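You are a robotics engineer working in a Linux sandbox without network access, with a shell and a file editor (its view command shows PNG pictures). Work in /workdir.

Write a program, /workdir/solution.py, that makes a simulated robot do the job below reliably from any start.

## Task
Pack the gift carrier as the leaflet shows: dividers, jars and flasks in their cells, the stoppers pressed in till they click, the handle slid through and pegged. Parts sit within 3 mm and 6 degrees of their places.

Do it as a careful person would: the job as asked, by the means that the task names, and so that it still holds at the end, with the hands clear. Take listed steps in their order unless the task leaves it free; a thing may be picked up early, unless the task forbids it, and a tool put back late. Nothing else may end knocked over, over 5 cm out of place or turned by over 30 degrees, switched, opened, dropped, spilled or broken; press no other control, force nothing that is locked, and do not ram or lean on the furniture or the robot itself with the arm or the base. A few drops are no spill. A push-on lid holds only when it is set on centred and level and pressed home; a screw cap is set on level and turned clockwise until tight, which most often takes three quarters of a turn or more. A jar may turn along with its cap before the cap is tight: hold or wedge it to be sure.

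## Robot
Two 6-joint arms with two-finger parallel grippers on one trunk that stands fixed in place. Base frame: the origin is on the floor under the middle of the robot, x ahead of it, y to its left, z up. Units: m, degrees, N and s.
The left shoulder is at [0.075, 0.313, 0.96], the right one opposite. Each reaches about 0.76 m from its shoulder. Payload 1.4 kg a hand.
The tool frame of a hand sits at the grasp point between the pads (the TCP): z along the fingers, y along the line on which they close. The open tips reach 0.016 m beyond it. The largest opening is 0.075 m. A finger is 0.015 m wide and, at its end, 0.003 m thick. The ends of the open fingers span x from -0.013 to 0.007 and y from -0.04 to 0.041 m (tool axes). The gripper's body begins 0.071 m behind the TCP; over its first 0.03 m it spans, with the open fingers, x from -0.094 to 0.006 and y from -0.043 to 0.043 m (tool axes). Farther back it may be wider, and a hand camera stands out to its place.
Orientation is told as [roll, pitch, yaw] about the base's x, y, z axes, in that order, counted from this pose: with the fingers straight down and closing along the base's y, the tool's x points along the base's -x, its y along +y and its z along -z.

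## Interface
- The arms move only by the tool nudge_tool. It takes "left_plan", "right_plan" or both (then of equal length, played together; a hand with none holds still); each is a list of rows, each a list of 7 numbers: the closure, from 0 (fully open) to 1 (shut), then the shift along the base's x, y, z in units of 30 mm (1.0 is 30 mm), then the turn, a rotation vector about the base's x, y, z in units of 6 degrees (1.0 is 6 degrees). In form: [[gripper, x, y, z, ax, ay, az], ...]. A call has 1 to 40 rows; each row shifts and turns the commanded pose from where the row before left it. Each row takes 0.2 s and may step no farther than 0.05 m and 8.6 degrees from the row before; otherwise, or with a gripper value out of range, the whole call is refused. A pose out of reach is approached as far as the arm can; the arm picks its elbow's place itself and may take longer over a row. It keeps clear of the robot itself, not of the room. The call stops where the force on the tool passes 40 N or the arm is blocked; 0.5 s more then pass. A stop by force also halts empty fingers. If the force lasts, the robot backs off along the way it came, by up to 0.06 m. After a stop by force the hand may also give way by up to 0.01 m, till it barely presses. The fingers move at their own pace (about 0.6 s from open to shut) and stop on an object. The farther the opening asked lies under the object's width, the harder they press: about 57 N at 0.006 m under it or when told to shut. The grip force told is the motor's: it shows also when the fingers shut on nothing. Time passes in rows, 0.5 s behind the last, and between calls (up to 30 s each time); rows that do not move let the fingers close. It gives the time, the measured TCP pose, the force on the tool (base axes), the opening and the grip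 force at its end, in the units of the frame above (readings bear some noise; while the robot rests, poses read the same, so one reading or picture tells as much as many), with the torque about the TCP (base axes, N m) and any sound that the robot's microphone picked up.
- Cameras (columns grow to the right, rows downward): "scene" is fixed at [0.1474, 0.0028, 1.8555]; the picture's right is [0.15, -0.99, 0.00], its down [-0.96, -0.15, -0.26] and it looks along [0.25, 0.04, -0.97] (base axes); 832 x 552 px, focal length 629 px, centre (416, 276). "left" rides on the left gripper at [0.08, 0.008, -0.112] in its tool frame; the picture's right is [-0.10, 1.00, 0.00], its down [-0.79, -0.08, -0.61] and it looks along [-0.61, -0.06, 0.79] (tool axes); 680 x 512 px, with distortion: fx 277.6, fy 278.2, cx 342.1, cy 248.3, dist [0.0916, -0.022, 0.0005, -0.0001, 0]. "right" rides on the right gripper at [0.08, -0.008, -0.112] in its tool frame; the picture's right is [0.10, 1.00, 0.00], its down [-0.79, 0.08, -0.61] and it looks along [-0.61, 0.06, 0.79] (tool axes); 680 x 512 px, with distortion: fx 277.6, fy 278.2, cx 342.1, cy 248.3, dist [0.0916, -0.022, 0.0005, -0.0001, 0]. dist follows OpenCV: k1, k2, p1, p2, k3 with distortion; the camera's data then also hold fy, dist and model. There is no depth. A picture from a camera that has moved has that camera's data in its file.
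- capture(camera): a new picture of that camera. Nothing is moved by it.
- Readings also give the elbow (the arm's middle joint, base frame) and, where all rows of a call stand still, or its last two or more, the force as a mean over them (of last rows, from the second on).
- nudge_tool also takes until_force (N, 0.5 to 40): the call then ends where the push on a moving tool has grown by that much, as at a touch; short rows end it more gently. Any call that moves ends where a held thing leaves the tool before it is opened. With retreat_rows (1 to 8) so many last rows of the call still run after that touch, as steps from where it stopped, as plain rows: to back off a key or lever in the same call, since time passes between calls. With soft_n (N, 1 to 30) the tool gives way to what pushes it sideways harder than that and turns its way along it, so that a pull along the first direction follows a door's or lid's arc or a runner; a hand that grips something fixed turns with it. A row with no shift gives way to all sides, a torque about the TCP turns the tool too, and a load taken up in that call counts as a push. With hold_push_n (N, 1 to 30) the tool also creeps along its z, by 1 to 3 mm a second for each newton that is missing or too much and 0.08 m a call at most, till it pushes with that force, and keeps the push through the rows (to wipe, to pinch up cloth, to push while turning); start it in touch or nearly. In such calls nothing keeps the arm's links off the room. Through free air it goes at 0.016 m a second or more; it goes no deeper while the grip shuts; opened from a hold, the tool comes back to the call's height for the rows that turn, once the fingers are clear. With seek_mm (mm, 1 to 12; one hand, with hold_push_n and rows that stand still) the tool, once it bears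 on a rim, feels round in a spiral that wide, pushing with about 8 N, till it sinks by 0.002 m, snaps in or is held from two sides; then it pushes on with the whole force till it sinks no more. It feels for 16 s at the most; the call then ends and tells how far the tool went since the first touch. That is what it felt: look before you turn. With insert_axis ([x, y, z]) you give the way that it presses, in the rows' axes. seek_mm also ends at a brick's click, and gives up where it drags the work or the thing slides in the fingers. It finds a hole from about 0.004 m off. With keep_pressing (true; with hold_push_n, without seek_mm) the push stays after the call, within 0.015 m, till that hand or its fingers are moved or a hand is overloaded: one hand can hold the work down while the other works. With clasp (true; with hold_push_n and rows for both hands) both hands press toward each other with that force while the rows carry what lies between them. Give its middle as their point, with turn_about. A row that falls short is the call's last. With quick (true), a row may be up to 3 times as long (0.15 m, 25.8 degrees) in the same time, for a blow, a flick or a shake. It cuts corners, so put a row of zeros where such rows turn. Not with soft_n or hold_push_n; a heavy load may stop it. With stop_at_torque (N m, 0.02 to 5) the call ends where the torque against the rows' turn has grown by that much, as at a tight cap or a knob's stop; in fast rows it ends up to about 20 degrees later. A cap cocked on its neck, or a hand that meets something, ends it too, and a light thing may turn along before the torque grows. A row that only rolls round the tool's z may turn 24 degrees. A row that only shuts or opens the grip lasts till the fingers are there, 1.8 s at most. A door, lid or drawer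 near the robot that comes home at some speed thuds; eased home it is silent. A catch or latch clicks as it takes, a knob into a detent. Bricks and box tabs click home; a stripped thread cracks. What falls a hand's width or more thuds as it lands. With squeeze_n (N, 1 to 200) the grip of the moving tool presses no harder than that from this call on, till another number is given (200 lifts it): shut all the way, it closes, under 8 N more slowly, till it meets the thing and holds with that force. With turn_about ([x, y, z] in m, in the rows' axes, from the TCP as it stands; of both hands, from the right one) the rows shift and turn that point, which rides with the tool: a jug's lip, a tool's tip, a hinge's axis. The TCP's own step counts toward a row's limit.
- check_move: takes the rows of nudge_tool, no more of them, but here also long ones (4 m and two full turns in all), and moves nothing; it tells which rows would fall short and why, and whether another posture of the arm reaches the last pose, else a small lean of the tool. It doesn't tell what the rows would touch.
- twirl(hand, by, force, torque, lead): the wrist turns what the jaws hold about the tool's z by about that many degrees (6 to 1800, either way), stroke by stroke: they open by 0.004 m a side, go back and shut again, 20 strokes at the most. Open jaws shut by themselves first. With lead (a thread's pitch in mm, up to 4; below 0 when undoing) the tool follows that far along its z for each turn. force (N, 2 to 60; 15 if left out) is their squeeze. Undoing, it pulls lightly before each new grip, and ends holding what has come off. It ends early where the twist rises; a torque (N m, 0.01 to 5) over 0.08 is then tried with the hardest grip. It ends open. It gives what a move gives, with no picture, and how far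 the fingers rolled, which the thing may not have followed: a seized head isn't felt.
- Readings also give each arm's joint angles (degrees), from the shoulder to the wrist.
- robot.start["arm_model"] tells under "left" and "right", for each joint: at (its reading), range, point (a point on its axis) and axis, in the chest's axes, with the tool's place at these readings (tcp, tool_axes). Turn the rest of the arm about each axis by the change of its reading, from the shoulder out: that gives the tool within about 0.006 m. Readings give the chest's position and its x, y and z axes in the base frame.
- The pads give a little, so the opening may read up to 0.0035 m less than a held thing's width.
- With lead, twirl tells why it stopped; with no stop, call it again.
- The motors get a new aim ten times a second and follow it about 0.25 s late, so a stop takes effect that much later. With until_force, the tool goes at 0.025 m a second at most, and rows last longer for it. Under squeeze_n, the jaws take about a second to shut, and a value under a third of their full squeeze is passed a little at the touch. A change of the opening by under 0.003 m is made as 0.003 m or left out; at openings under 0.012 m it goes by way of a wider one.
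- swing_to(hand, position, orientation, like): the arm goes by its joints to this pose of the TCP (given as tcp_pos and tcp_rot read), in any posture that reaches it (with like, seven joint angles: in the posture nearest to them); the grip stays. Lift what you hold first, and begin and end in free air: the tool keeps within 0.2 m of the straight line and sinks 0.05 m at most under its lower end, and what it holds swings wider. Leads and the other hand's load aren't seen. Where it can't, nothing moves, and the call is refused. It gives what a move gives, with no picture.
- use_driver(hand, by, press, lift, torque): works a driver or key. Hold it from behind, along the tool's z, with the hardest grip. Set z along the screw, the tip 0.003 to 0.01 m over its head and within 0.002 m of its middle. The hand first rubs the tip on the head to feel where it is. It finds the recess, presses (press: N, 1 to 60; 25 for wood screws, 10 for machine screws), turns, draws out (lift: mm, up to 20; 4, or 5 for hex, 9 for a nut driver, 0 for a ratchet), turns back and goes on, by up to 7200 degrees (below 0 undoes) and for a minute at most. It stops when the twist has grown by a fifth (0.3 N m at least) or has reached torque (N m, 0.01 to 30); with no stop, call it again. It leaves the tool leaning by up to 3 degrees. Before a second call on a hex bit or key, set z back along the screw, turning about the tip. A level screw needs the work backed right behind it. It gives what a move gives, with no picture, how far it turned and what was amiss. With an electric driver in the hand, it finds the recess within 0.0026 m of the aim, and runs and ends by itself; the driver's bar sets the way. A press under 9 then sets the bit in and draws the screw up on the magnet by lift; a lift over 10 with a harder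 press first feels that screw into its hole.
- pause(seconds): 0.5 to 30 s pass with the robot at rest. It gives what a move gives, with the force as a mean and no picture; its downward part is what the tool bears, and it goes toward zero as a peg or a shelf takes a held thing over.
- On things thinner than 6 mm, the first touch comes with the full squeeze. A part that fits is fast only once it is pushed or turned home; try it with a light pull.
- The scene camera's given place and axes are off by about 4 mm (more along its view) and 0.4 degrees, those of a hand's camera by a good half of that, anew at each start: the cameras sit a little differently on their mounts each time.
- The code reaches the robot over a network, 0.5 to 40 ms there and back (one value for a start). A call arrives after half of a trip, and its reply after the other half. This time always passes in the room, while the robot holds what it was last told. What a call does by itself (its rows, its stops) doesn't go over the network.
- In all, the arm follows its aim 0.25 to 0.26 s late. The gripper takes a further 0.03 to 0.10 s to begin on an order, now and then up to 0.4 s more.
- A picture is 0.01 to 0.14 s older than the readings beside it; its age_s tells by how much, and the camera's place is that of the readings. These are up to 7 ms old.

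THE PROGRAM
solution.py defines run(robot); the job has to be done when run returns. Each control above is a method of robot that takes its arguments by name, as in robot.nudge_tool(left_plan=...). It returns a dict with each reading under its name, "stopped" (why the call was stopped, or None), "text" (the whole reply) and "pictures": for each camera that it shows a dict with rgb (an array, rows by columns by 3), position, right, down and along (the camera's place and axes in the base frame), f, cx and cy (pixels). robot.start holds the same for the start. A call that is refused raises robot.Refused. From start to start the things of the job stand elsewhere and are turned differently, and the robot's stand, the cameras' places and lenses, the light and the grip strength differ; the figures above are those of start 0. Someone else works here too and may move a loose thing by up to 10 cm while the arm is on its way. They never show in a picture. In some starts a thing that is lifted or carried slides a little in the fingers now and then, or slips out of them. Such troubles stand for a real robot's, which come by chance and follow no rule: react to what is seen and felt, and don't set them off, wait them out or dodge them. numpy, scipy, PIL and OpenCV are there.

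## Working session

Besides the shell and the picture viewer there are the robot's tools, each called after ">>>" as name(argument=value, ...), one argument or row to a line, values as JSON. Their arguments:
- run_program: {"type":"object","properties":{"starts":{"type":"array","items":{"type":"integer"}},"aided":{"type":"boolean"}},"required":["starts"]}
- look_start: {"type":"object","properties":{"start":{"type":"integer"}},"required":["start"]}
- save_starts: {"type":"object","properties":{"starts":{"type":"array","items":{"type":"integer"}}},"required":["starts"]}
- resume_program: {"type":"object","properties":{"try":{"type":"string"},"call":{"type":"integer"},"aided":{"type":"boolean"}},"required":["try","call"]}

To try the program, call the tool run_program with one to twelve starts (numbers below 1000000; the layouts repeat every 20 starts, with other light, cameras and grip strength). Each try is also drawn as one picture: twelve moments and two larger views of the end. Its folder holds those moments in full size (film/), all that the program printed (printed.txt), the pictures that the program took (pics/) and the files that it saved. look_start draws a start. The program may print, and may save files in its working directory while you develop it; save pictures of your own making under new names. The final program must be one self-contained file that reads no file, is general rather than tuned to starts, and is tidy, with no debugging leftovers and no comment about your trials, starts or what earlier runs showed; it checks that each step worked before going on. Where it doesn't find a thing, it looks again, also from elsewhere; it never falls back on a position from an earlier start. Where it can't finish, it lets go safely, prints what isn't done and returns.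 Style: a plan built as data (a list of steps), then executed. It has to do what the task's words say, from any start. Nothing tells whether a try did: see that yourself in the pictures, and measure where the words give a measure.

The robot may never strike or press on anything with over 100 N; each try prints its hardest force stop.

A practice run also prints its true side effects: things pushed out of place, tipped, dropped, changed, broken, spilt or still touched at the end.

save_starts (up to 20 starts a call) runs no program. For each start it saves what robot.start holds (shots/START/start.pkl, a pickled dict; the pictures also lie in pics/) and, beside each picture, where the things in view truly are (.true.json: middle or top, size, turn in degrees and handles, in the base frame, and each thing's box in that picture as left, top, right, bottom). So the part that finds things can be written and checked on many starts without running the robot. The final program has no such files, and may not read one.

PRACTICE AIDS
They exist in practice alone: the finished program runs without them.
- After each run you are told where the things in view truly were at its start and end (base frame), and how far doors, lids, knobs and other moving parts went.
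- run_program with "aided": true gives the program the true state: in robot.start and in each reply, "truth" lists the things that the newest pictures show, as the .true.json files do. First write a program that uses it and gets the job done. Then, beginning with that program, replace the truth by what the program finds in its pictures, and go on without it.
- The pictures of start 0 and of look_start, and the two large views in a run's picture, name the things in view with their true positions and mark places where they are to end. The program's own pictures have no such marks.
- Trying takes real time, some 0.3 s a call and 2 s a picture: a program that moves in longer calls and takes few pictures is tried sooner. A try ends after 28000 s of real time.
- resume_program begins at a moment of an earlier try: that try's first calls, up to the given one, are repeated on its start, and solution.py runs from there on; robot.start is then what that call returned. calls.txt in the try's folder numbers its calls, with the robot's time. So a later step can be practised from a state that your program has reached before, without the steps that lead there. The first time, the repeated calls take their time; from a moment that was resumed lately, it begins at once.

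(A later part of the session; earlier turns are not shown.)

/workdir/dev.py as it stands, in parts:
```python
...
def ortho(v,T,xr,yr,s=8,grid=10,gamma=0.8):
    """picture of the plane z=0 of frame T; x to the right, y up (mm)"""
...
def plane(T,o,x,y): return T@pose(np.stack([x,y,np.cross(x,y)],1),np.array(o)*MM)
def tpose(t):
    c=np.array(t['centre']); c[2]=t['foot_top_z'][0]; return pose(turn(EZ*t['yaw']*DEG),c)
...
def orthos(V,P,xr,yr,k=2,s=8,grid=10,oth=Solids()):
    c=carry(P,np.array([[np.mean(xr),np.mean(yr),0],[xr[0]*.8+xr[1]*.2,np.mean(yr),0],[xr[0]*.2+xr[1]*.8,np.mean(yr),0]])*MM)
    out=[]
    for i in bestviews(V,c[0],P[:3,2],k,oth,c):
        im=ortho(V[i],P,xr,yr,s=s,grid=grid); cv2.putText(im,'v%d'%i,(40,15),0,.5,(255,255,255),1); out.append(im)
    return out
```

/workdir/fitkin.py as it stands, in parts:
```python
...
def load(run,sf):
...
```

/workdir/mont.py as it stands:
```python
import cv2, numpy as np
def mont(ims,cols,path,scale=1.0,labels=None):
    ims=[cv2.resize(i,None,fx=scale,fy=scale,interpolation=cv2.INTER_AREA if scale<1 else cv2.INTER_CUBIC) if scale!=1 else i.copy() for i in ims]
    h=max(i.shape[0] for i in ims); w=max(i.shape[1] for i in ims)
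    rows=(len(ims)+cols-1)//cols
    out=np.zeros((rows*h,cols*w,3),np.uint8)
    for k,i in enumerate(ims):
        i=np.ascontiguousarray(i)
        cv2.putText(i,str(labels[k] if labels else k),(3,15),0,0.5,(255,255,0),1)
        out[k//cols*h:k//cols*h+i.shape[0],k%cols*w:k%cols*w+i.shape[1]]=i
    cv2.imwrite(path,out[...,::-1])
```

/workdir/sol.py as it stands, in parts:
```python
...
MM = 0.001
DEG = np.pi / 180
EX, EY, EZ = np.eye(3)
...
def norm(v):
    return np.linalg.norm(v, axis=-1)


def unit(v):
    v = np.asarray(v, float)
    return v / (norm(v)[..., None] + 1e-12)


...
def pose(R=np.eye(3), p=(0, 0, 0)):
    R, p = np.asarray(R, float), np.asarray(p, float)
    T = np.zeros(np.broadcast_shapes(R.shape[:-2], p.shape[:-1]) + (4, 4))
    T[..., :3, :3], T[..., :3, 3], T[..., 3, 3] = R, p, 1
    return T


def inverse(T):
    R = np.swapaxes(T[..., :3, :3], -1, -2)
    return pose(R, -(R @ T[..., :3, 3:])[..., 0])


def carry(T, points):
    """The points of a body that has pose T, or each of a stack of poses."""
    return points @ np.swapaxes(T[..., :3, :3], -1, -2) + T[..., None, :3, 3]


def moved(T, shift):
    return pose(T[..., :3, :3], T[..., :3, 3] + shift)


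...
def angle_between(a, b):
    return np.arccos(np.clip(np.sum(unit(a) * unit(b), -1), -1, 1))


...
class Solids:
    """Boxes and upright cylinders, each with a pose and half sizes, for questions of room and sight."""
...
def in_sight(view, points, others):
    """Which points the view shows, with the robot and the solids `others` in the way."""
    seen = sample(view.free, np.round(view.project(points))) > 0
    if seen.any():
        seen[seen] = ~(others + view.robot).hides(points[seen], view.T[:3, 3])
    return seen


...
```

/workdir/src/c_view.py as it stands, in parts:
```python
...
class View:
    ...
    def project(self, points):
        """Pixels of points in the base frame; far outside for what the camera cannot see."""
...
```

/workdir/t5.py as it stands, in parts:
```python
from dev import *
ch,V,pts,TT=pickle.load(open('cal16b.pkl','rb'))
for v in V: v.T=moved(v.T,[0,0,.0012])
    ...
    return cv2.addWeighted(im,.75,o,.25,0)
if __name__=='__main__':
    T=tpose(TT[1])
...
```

View /workdir/v/a.png

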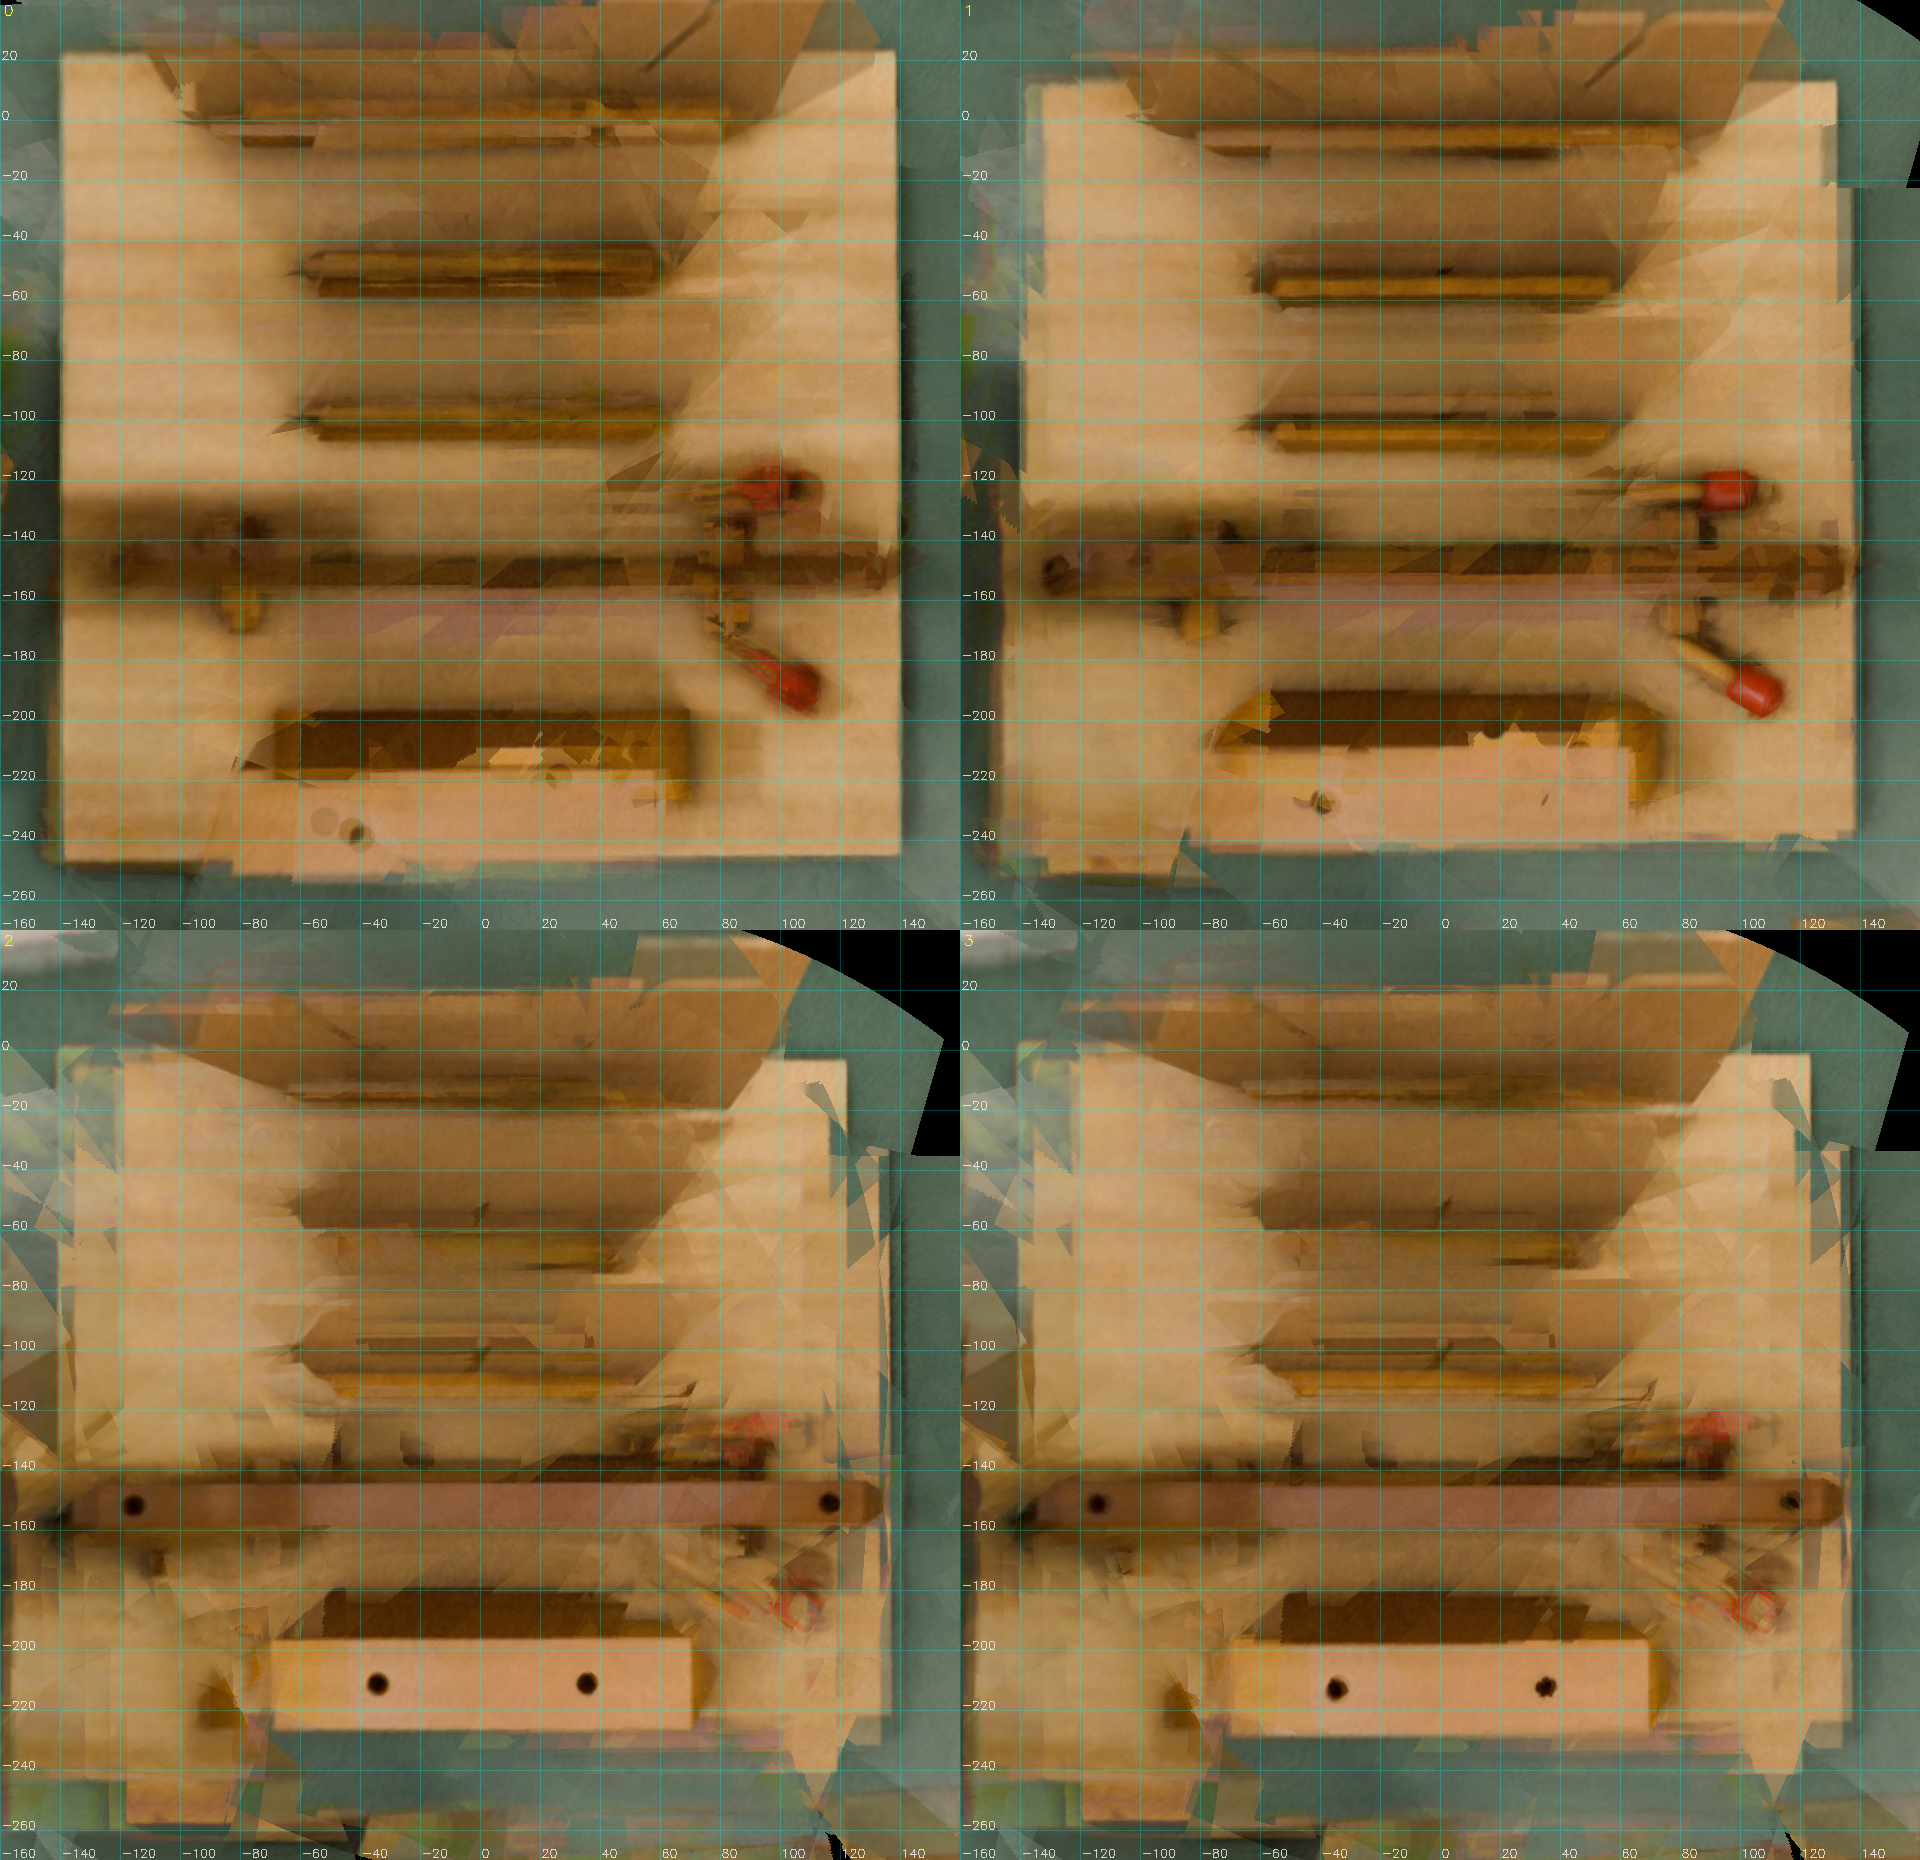

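View /workdir/v/b.png

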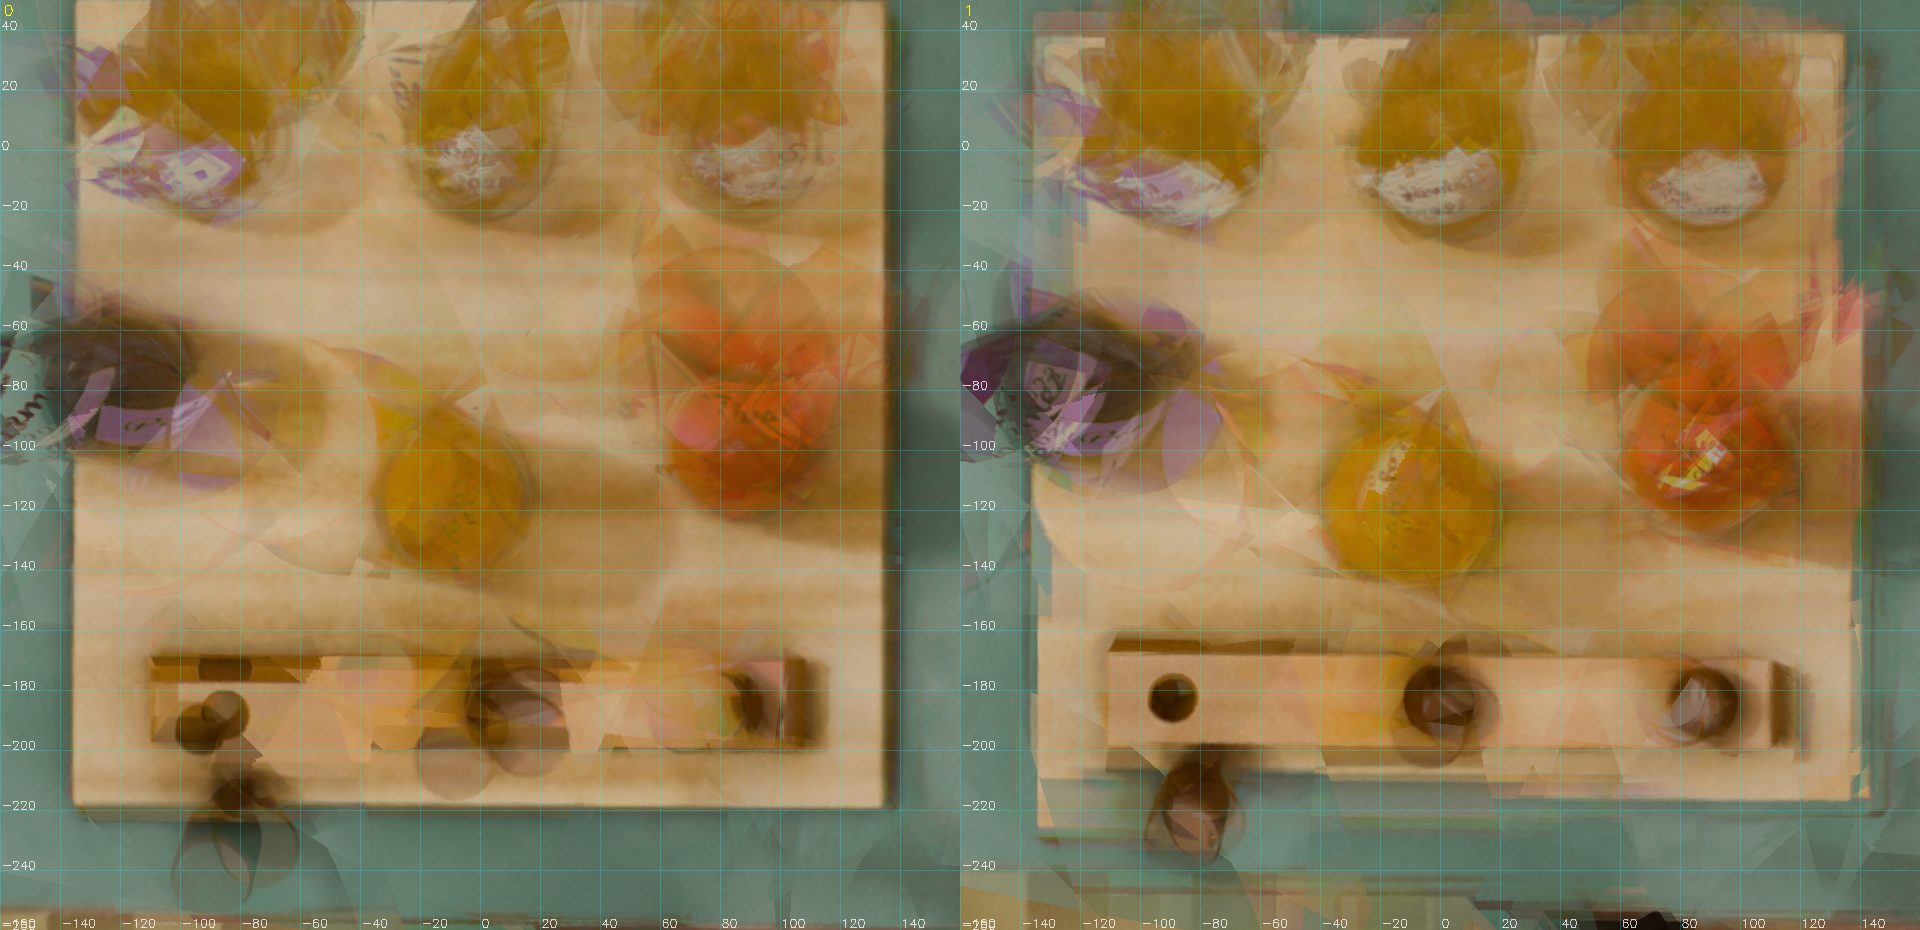

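```bash
cd /workdir && cat > t6.py <<'E'
from dev import *
ch,V,pts,TT=pickle.load(open('cal16b.pkl','rb'))
for v in V: v.T=moved(v.T,[0,0,.0012])
def side(T,h,r,k,s,grid=10,hh=None):
    c=carry(T,np.array([[0,0,h*MM/2],[0,0,h*MM],[0,0,0]])); sc=[]
    for v in V:
        d=v.T[:3,3]-c[0]; sc.append(in_sight(v,c,Solids()).all()*norm(np.cross(unit(d),T[:3,2]))**2/norm(d))
    out=[]
    for i in np.argsort(sc)[::-1][:k]:
        x=unit(np.cross(T[:3,2],V[i].T[:3,3]-c[0])); P=pose(np.stack([x,T[:3,2],np.cross(x,T[:3,2])],1),T[:3,3])
        im=ortho(V[i],P,(-r,r),hh or (-15,h+25),s=s,grid=grid); cv2.putText(im,'v%d el%d'%(i,90-angle_between(V[i].T[:3,3]-c[0],T[:3,2])/DEG),(40,15),0,.5,(255,255,255),1); out.append(im)
    return out
if __name__=='__main__':
    mont(sum([side(tpose(TT[i]),115,40,2,5) for i in(4,6,8,3,5,7)],[]),4,'v/a.png')
E
python t6.py
```

```text
(no output)
```

View /workdir/v/a.png

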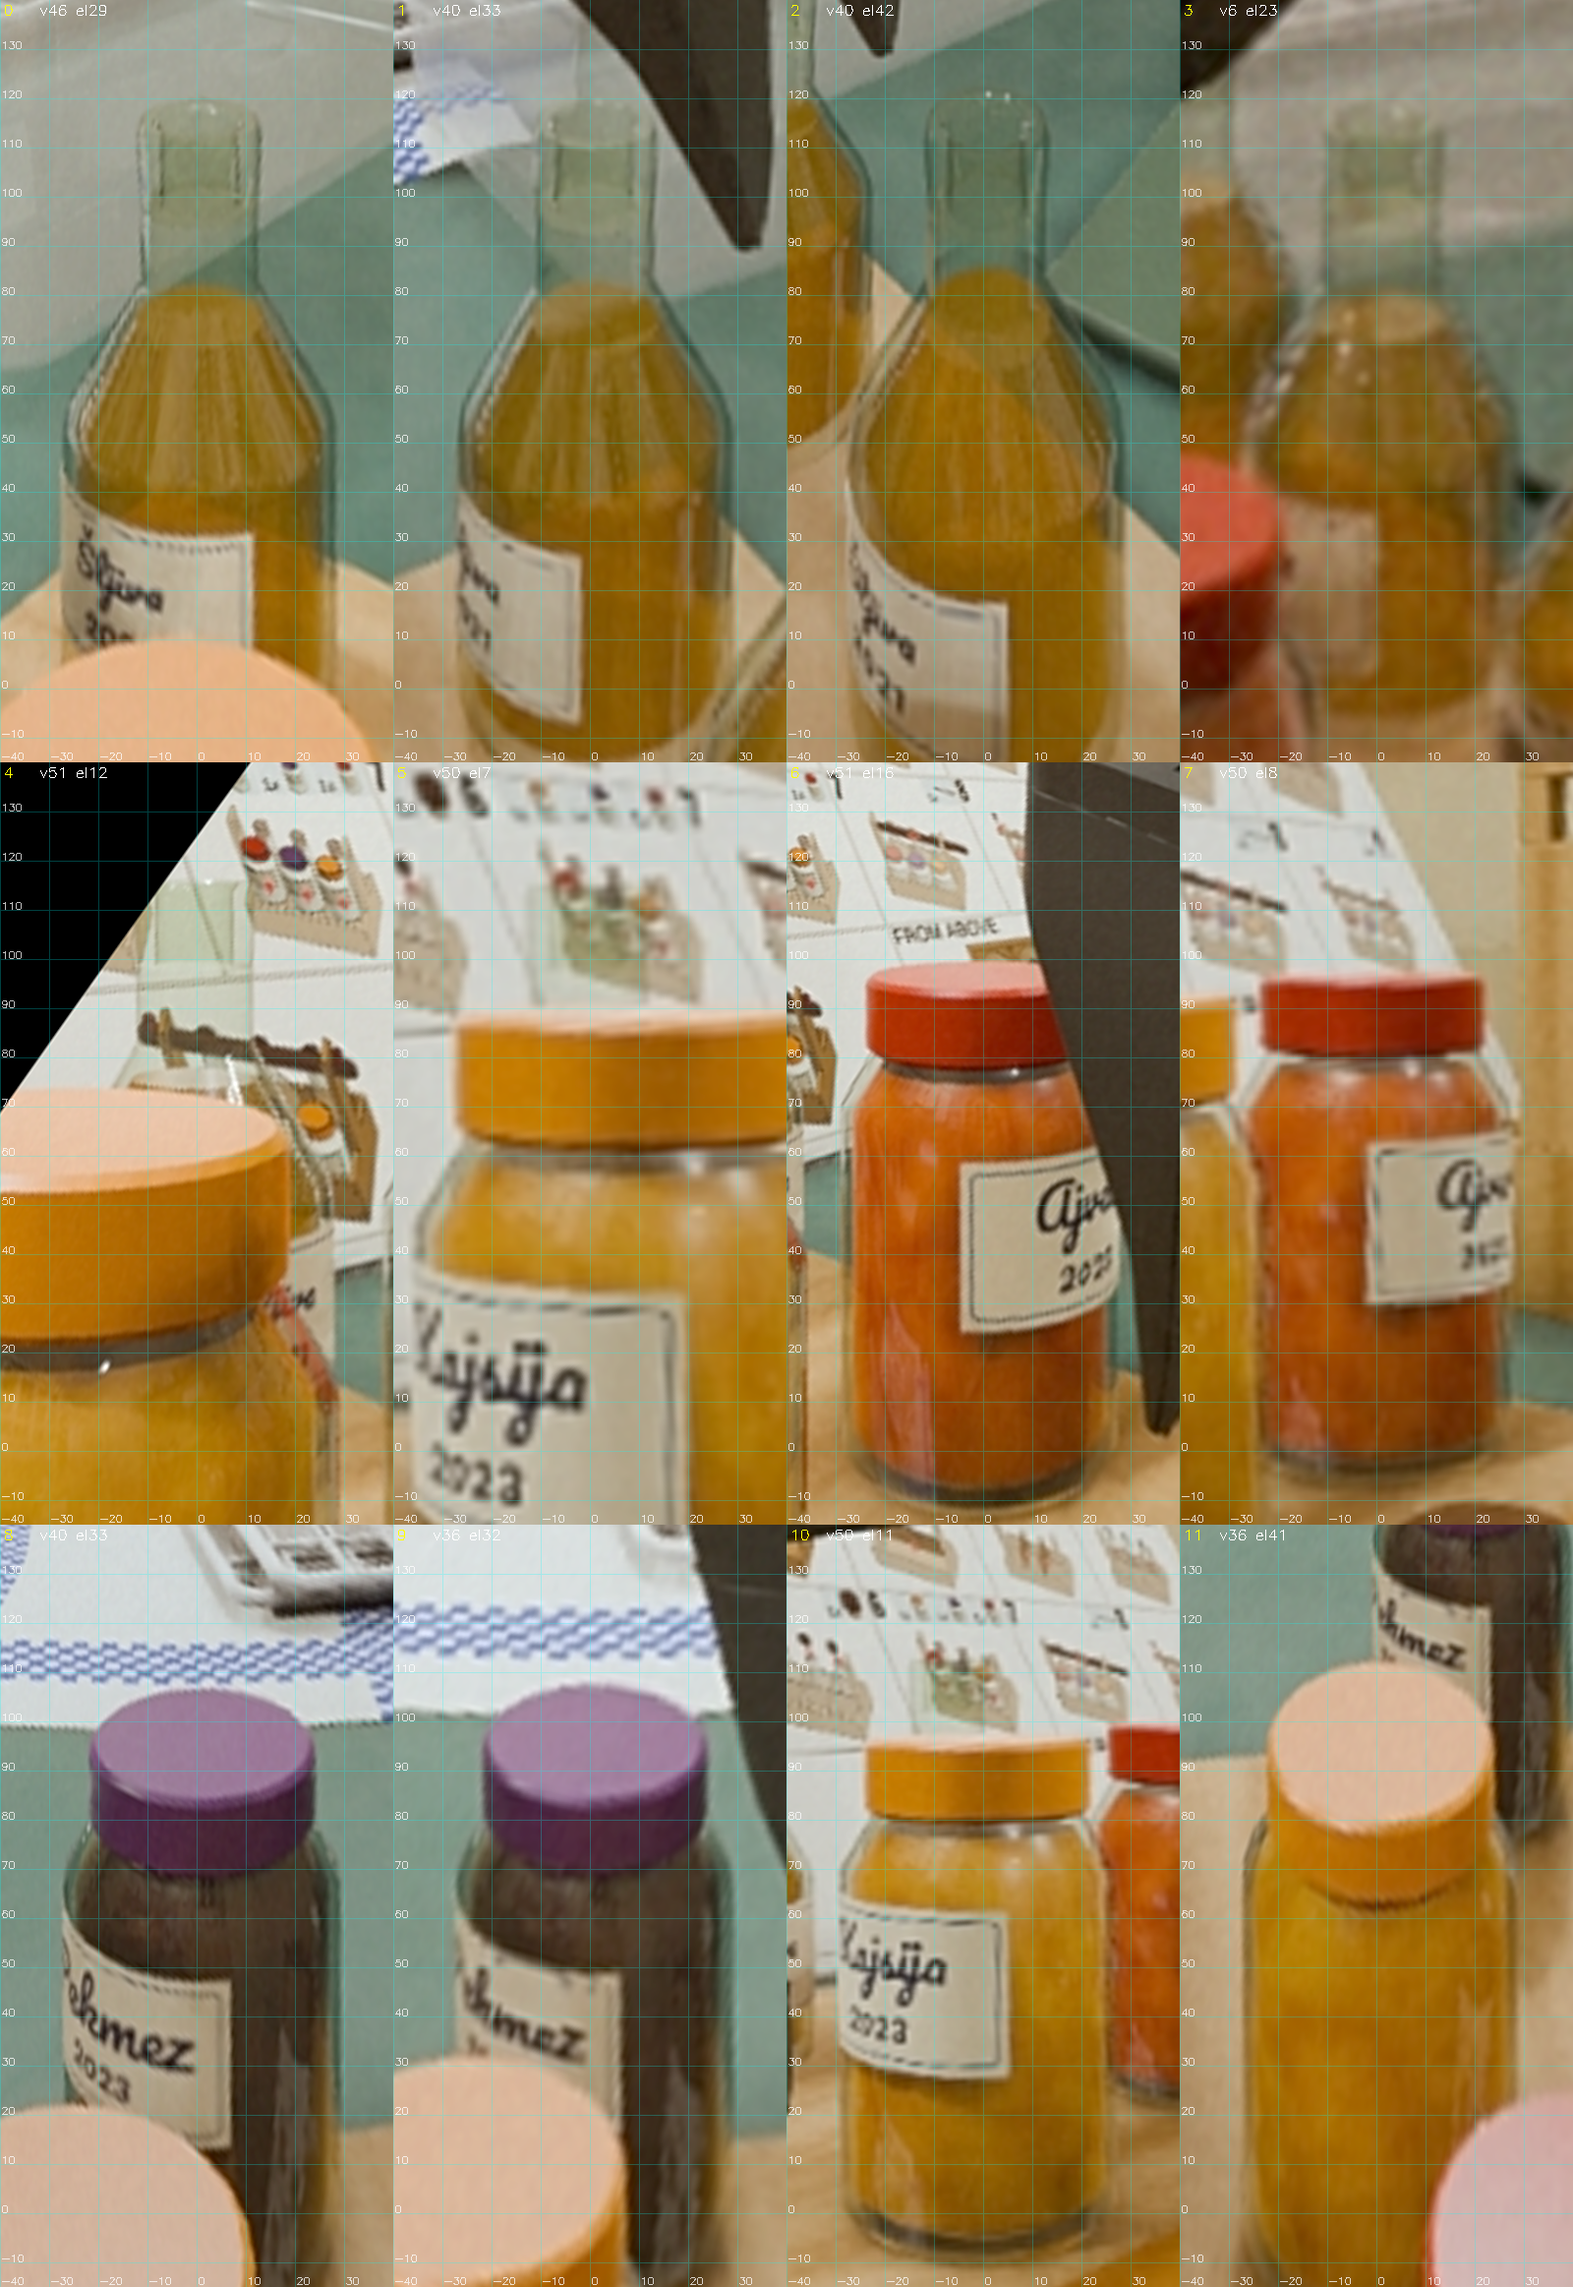

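```bash
cd /workdir && cat > t7.py <<'E'
from t6 import *
ims=side(tpose(TT[13]),27,20,3,10,5,(-8,40))+side(tpose(TT[14]),27,20,1,10,5,(-8,40))
for i in(10,12):
    c=np.array(TT[i]['centre']); a=(TT[i]['yaw']-90)*DEG; z=np.array([np.cos(a),np.sin(a),0]); R=np.stack([np.cross(EZ,z),EZ,z],1); 
    ims+=side(pose(R,c-.02*z),40,20,2,10,5,(-4,44))
T=tpose(TT[2])
ims+=orthos(V,plane(T,(0,0,18),EX,EY),(100,140),(-24,24),1,10,5)+orthos(V,plane(T,(0,0,18),EX,EY),(-140,-100),(-24,24),1,10,5)+orthos(V,plane(T,(0,-7,0),EX,EZ),(100,140),(-14,34),2,10,5)
mont(ims,4,'v/a.png')
E
python t7.py
```

```text
(no output)
```

View /workdir/v/a.png

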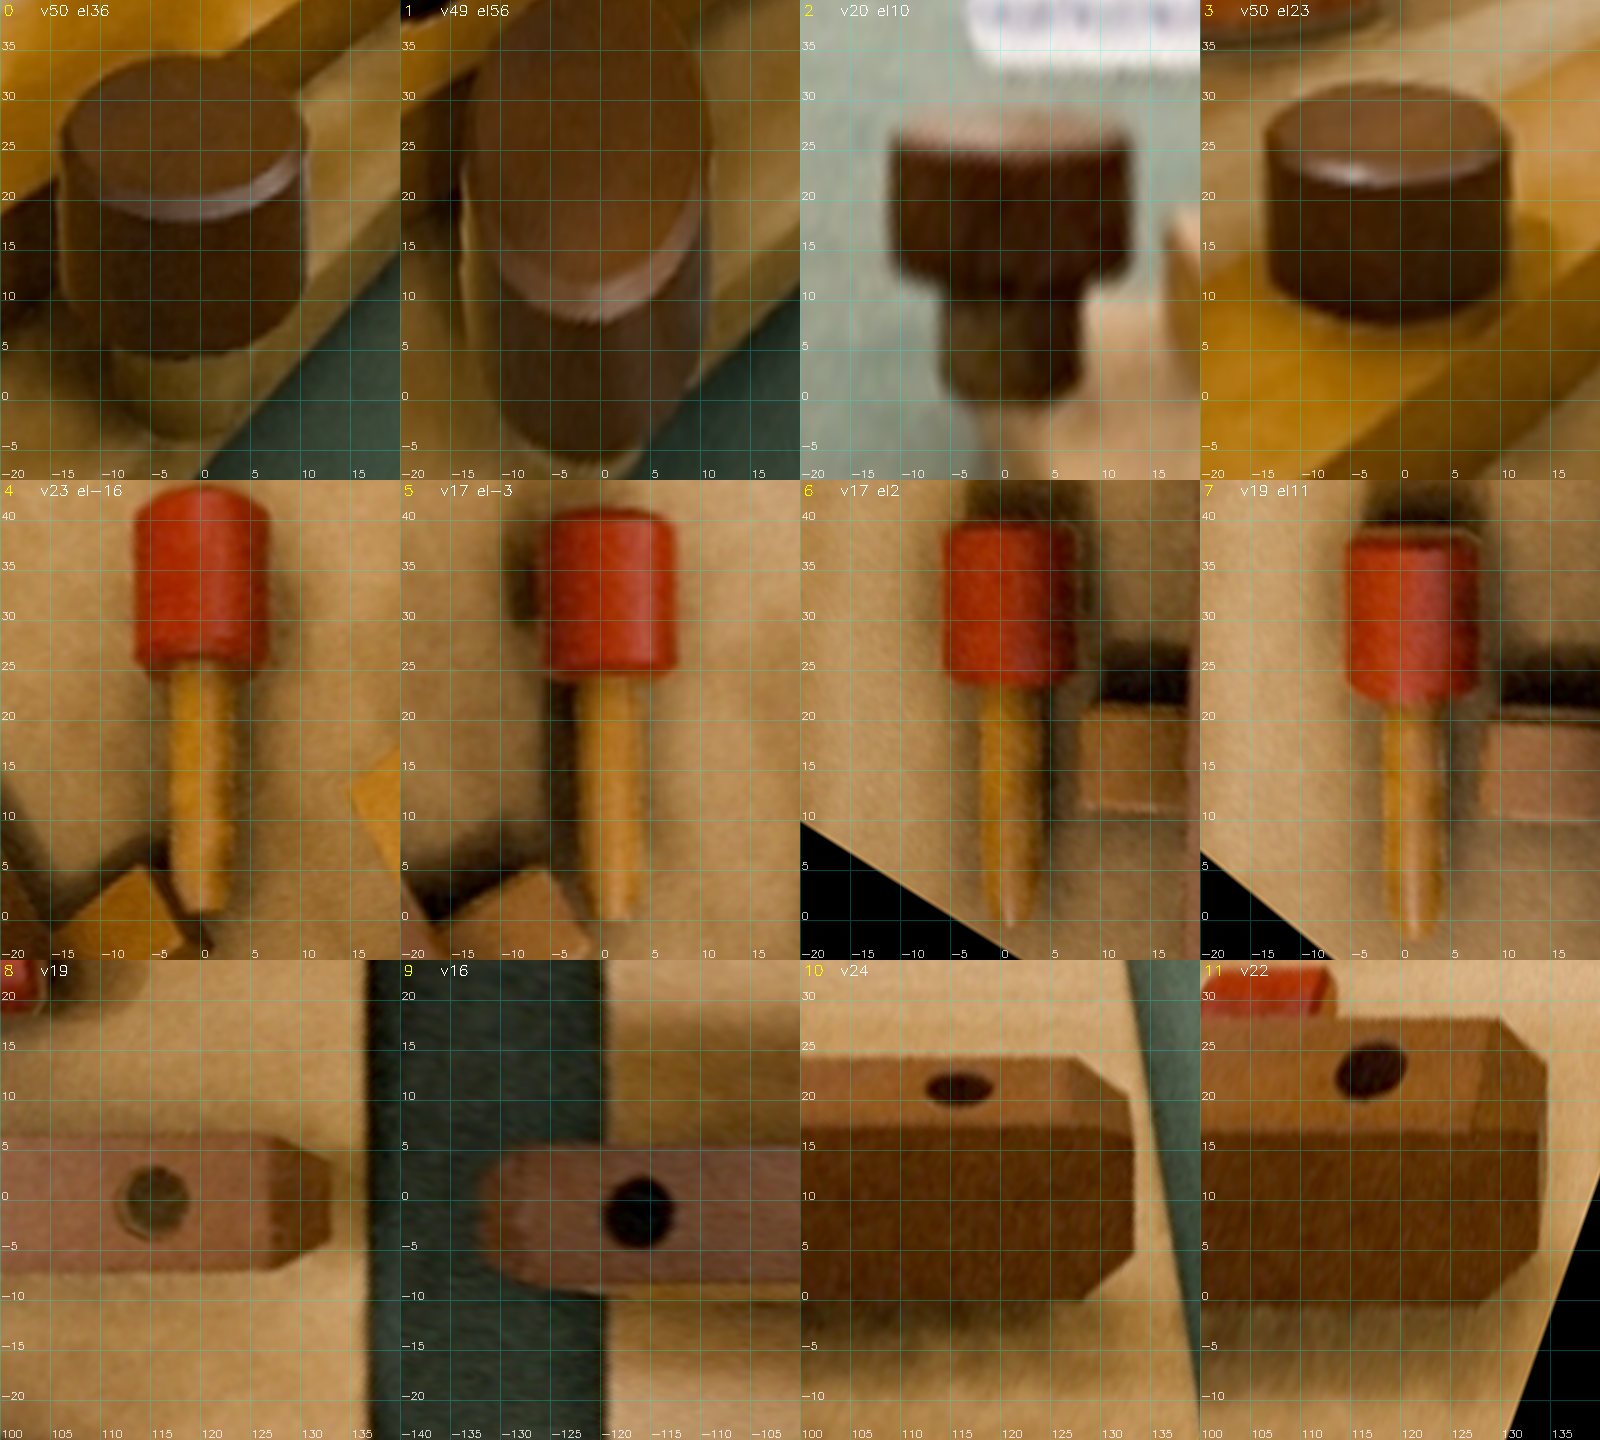

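```bash
cd /workdir && cat > t8.py <<'E'
from dev import *
ch,V,pts,TT=pickle.load(open('cal16b.pkl','rb'))
print([(i,v.name,v.opening) for i,v in enumerate(V) if v.tag=='grip'])
ims=[]
for i in range(54,70,2):
    Tl=V[i+1].T@inverse(ch['left'].mount); v=V[i]
    e=carry(inverse(Tl),v.T[None,:3,3])[0]; print(i,e*1000)
    c=v.project(carry(Tl,np.array([[-.03,0,-.08]])))[0].astype(int)
    im=v.rgb.copy()
    im=cv2.resize(im,None,fx=2,fy=2,interpolation=cv2.INTER_CUBIC); im=(255*(im/255.)**.55).astype(np.uint8)
    for a,col in zip(np.eye(3),((255,0,0),(0,255,0),(0,0,255))):
        p=v.project(carry(Tl,np.array([[0,0,0],a*.02])))*2; cv2.line(im,tuple(p[0].astype(int)),tuple(p[1].astype(int)),col,1)
    im=np.pad(im,((300,300),(300,300),(0,0)))[2*c[1]:2*c[1]+600,2*c[0]:2*c[0]+600]
    ims.append(im[::-1,::-1])
mont(ims,3,'v/a.png',labels=range(54,70,2))
E
python t8.py
```

```text
[(54, 'right', 0.0751), (55, 'left', 0.0751), (56, 'right', 0.0751), (57, 'left', 0.0), (58, 'right', 0.0751), (59, 'left', 0.0748), (60, 'right', 0.0751), (61, 'left', 0.0), (62, 'right', 0.0751), (63, 'left', 0.0745), (64, 'right', 0.0751), (65, 'left', 0.0), (66, 'right', 0.0751), (67, 'left', 0.0751), (68, 'right', 0.0751), (69, 'left', 0.0)]
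54 [ -43.53 -366.84  -87.21]
56 [ -43.86 -366.79  -88.34]
58 [-332.78 -159.96  -84.9 ]
60 [-333.89 -157.52  -86.95]
62 [-302.06  213.02  -94.89]
64 [-301.41  212.85  -91.1 ]
66 [ 253.78 -269.97  -93.69]
68 [ 255.27 -268.76  -92.45]
```

View /workdir/v/a.png

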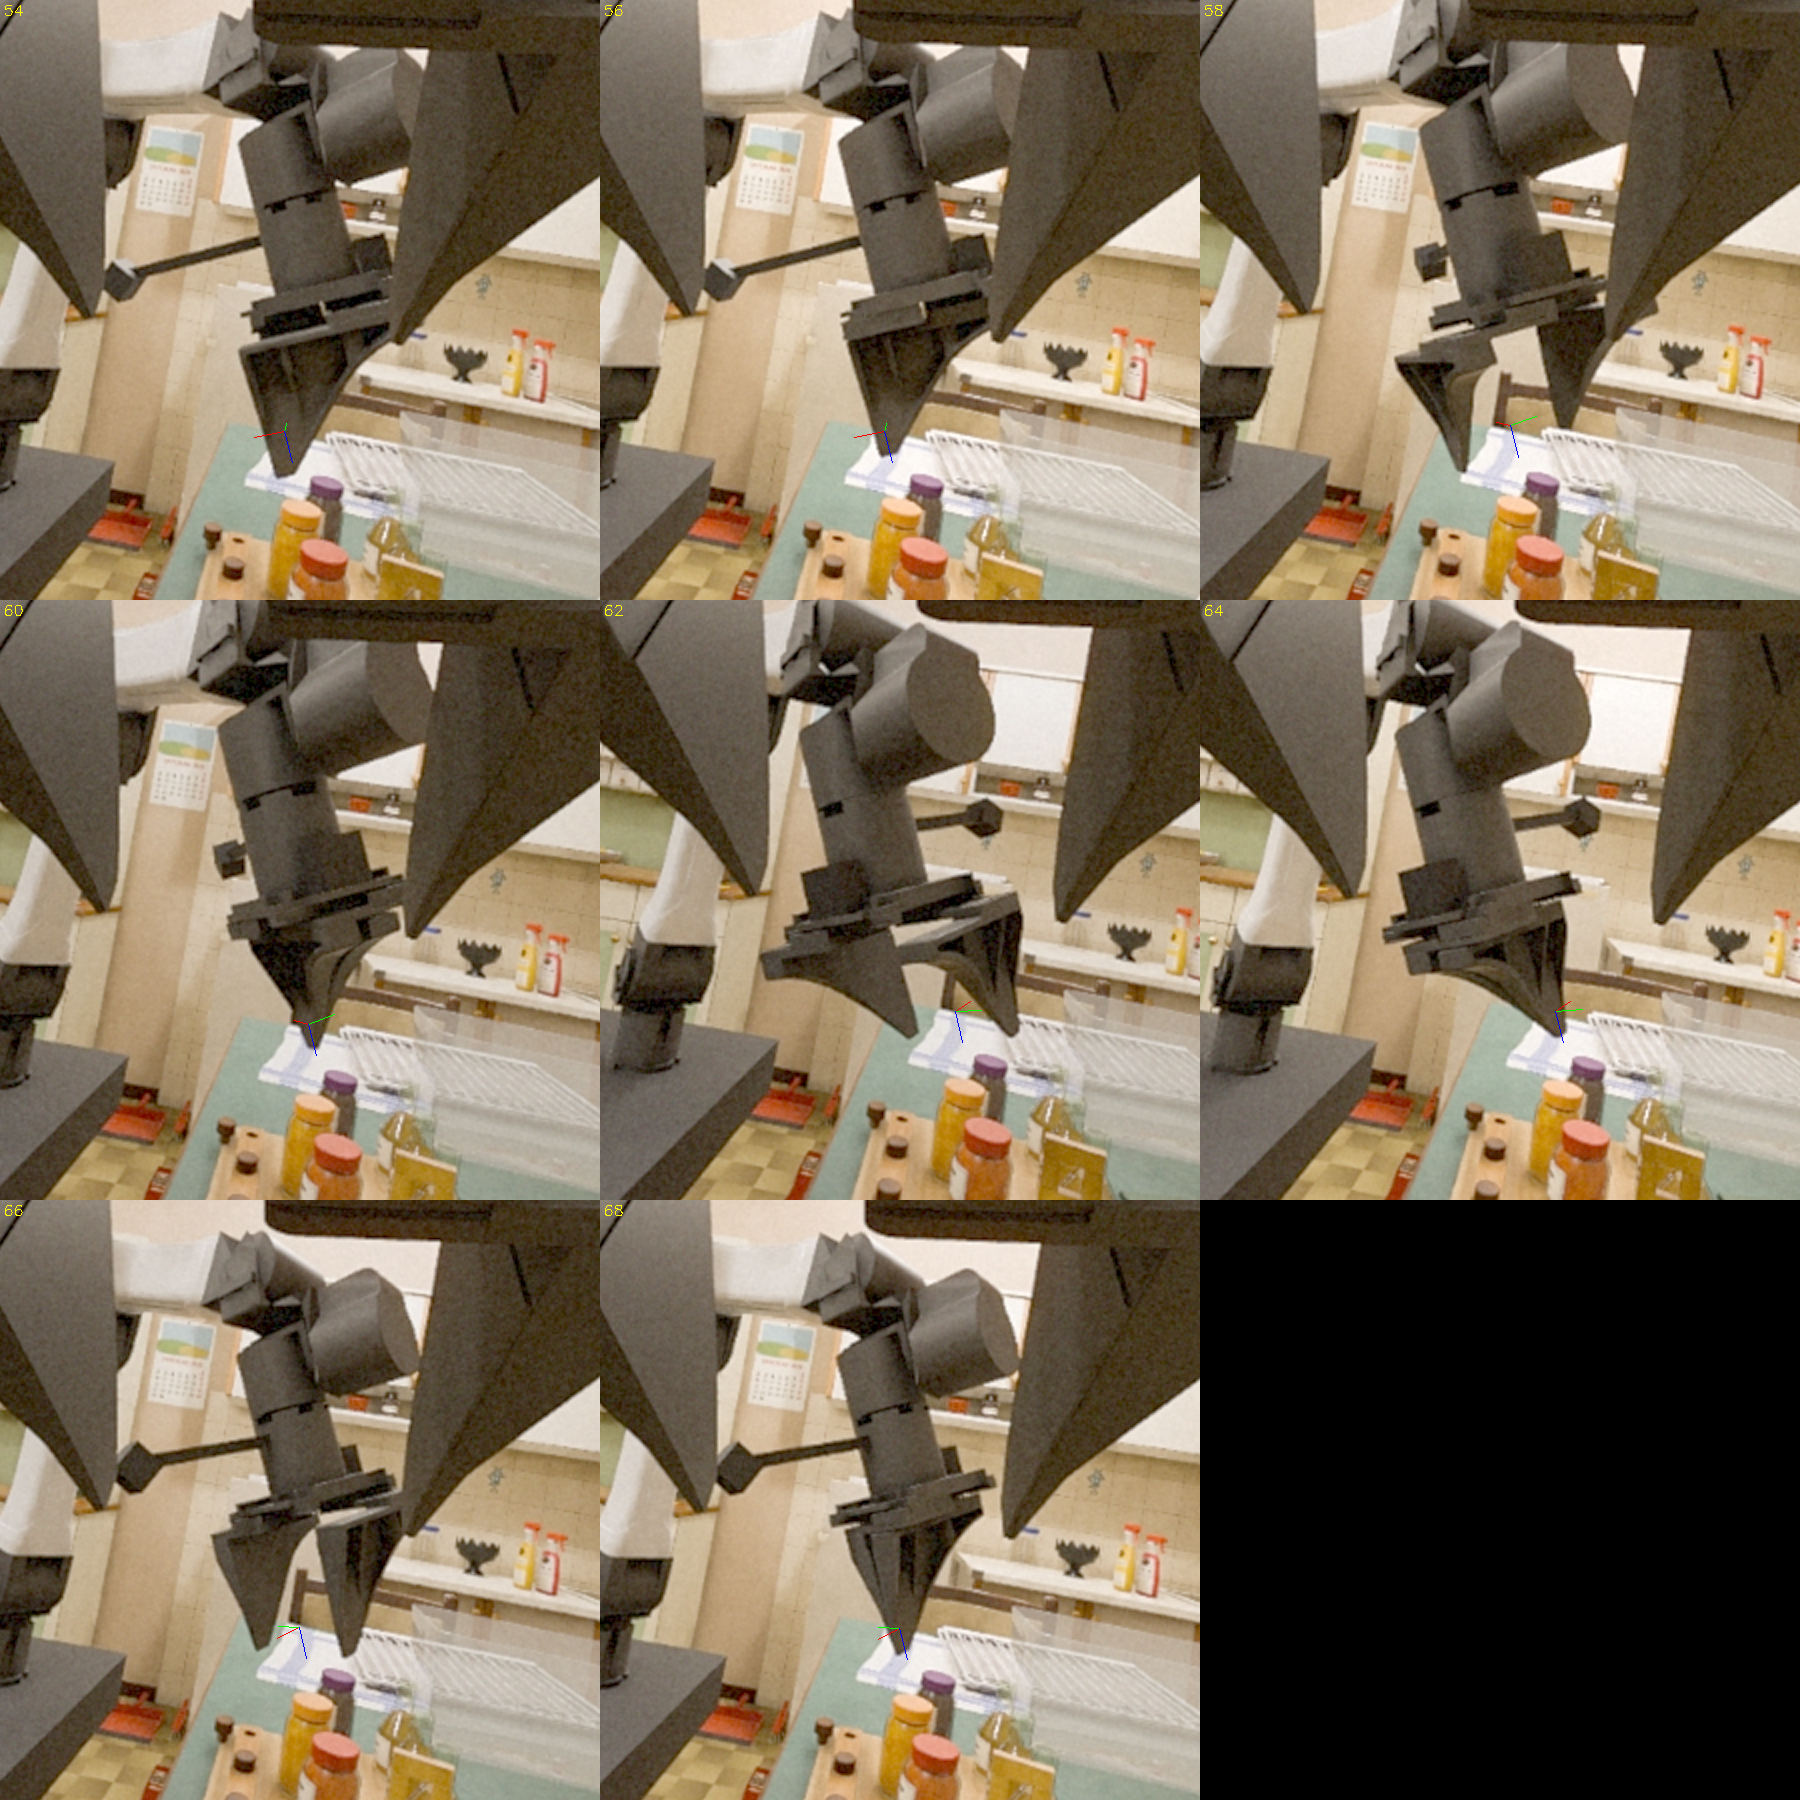

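```bash
cd /workdir && cat > t8.py <<'E'
from dev import *
ch,V,pts,TT=pickle.load(open('cal16b.pkl','rb'))
Tl=lambda i:V[i|1].T@inverse(ch['left'].mount)
a=ortho(V[56],plane(Tl(56),(0,0,0),-EX,-EZ),(-110,130),(-30,220),4,10,.5)
b=ortho(V[55],plane(Tl(55),(0,37.5,0),-EX,-EZ),(-20,100),(-30,95),8,10,.4)
c=ortho(V[55],plane(Tl(55),(0,-37.5,0),-EX,-EZ),(-20,100),(-30,95),8,10,.4)
d=ortho(V[57],plane(Tl(57),(7,0,0),EY,-EZ),(-60,60),(-30,95),8,10,.4)
mont([a,b,c,d],2,'v/a.png')
E
python t8.py
```

```text
(no output)
```

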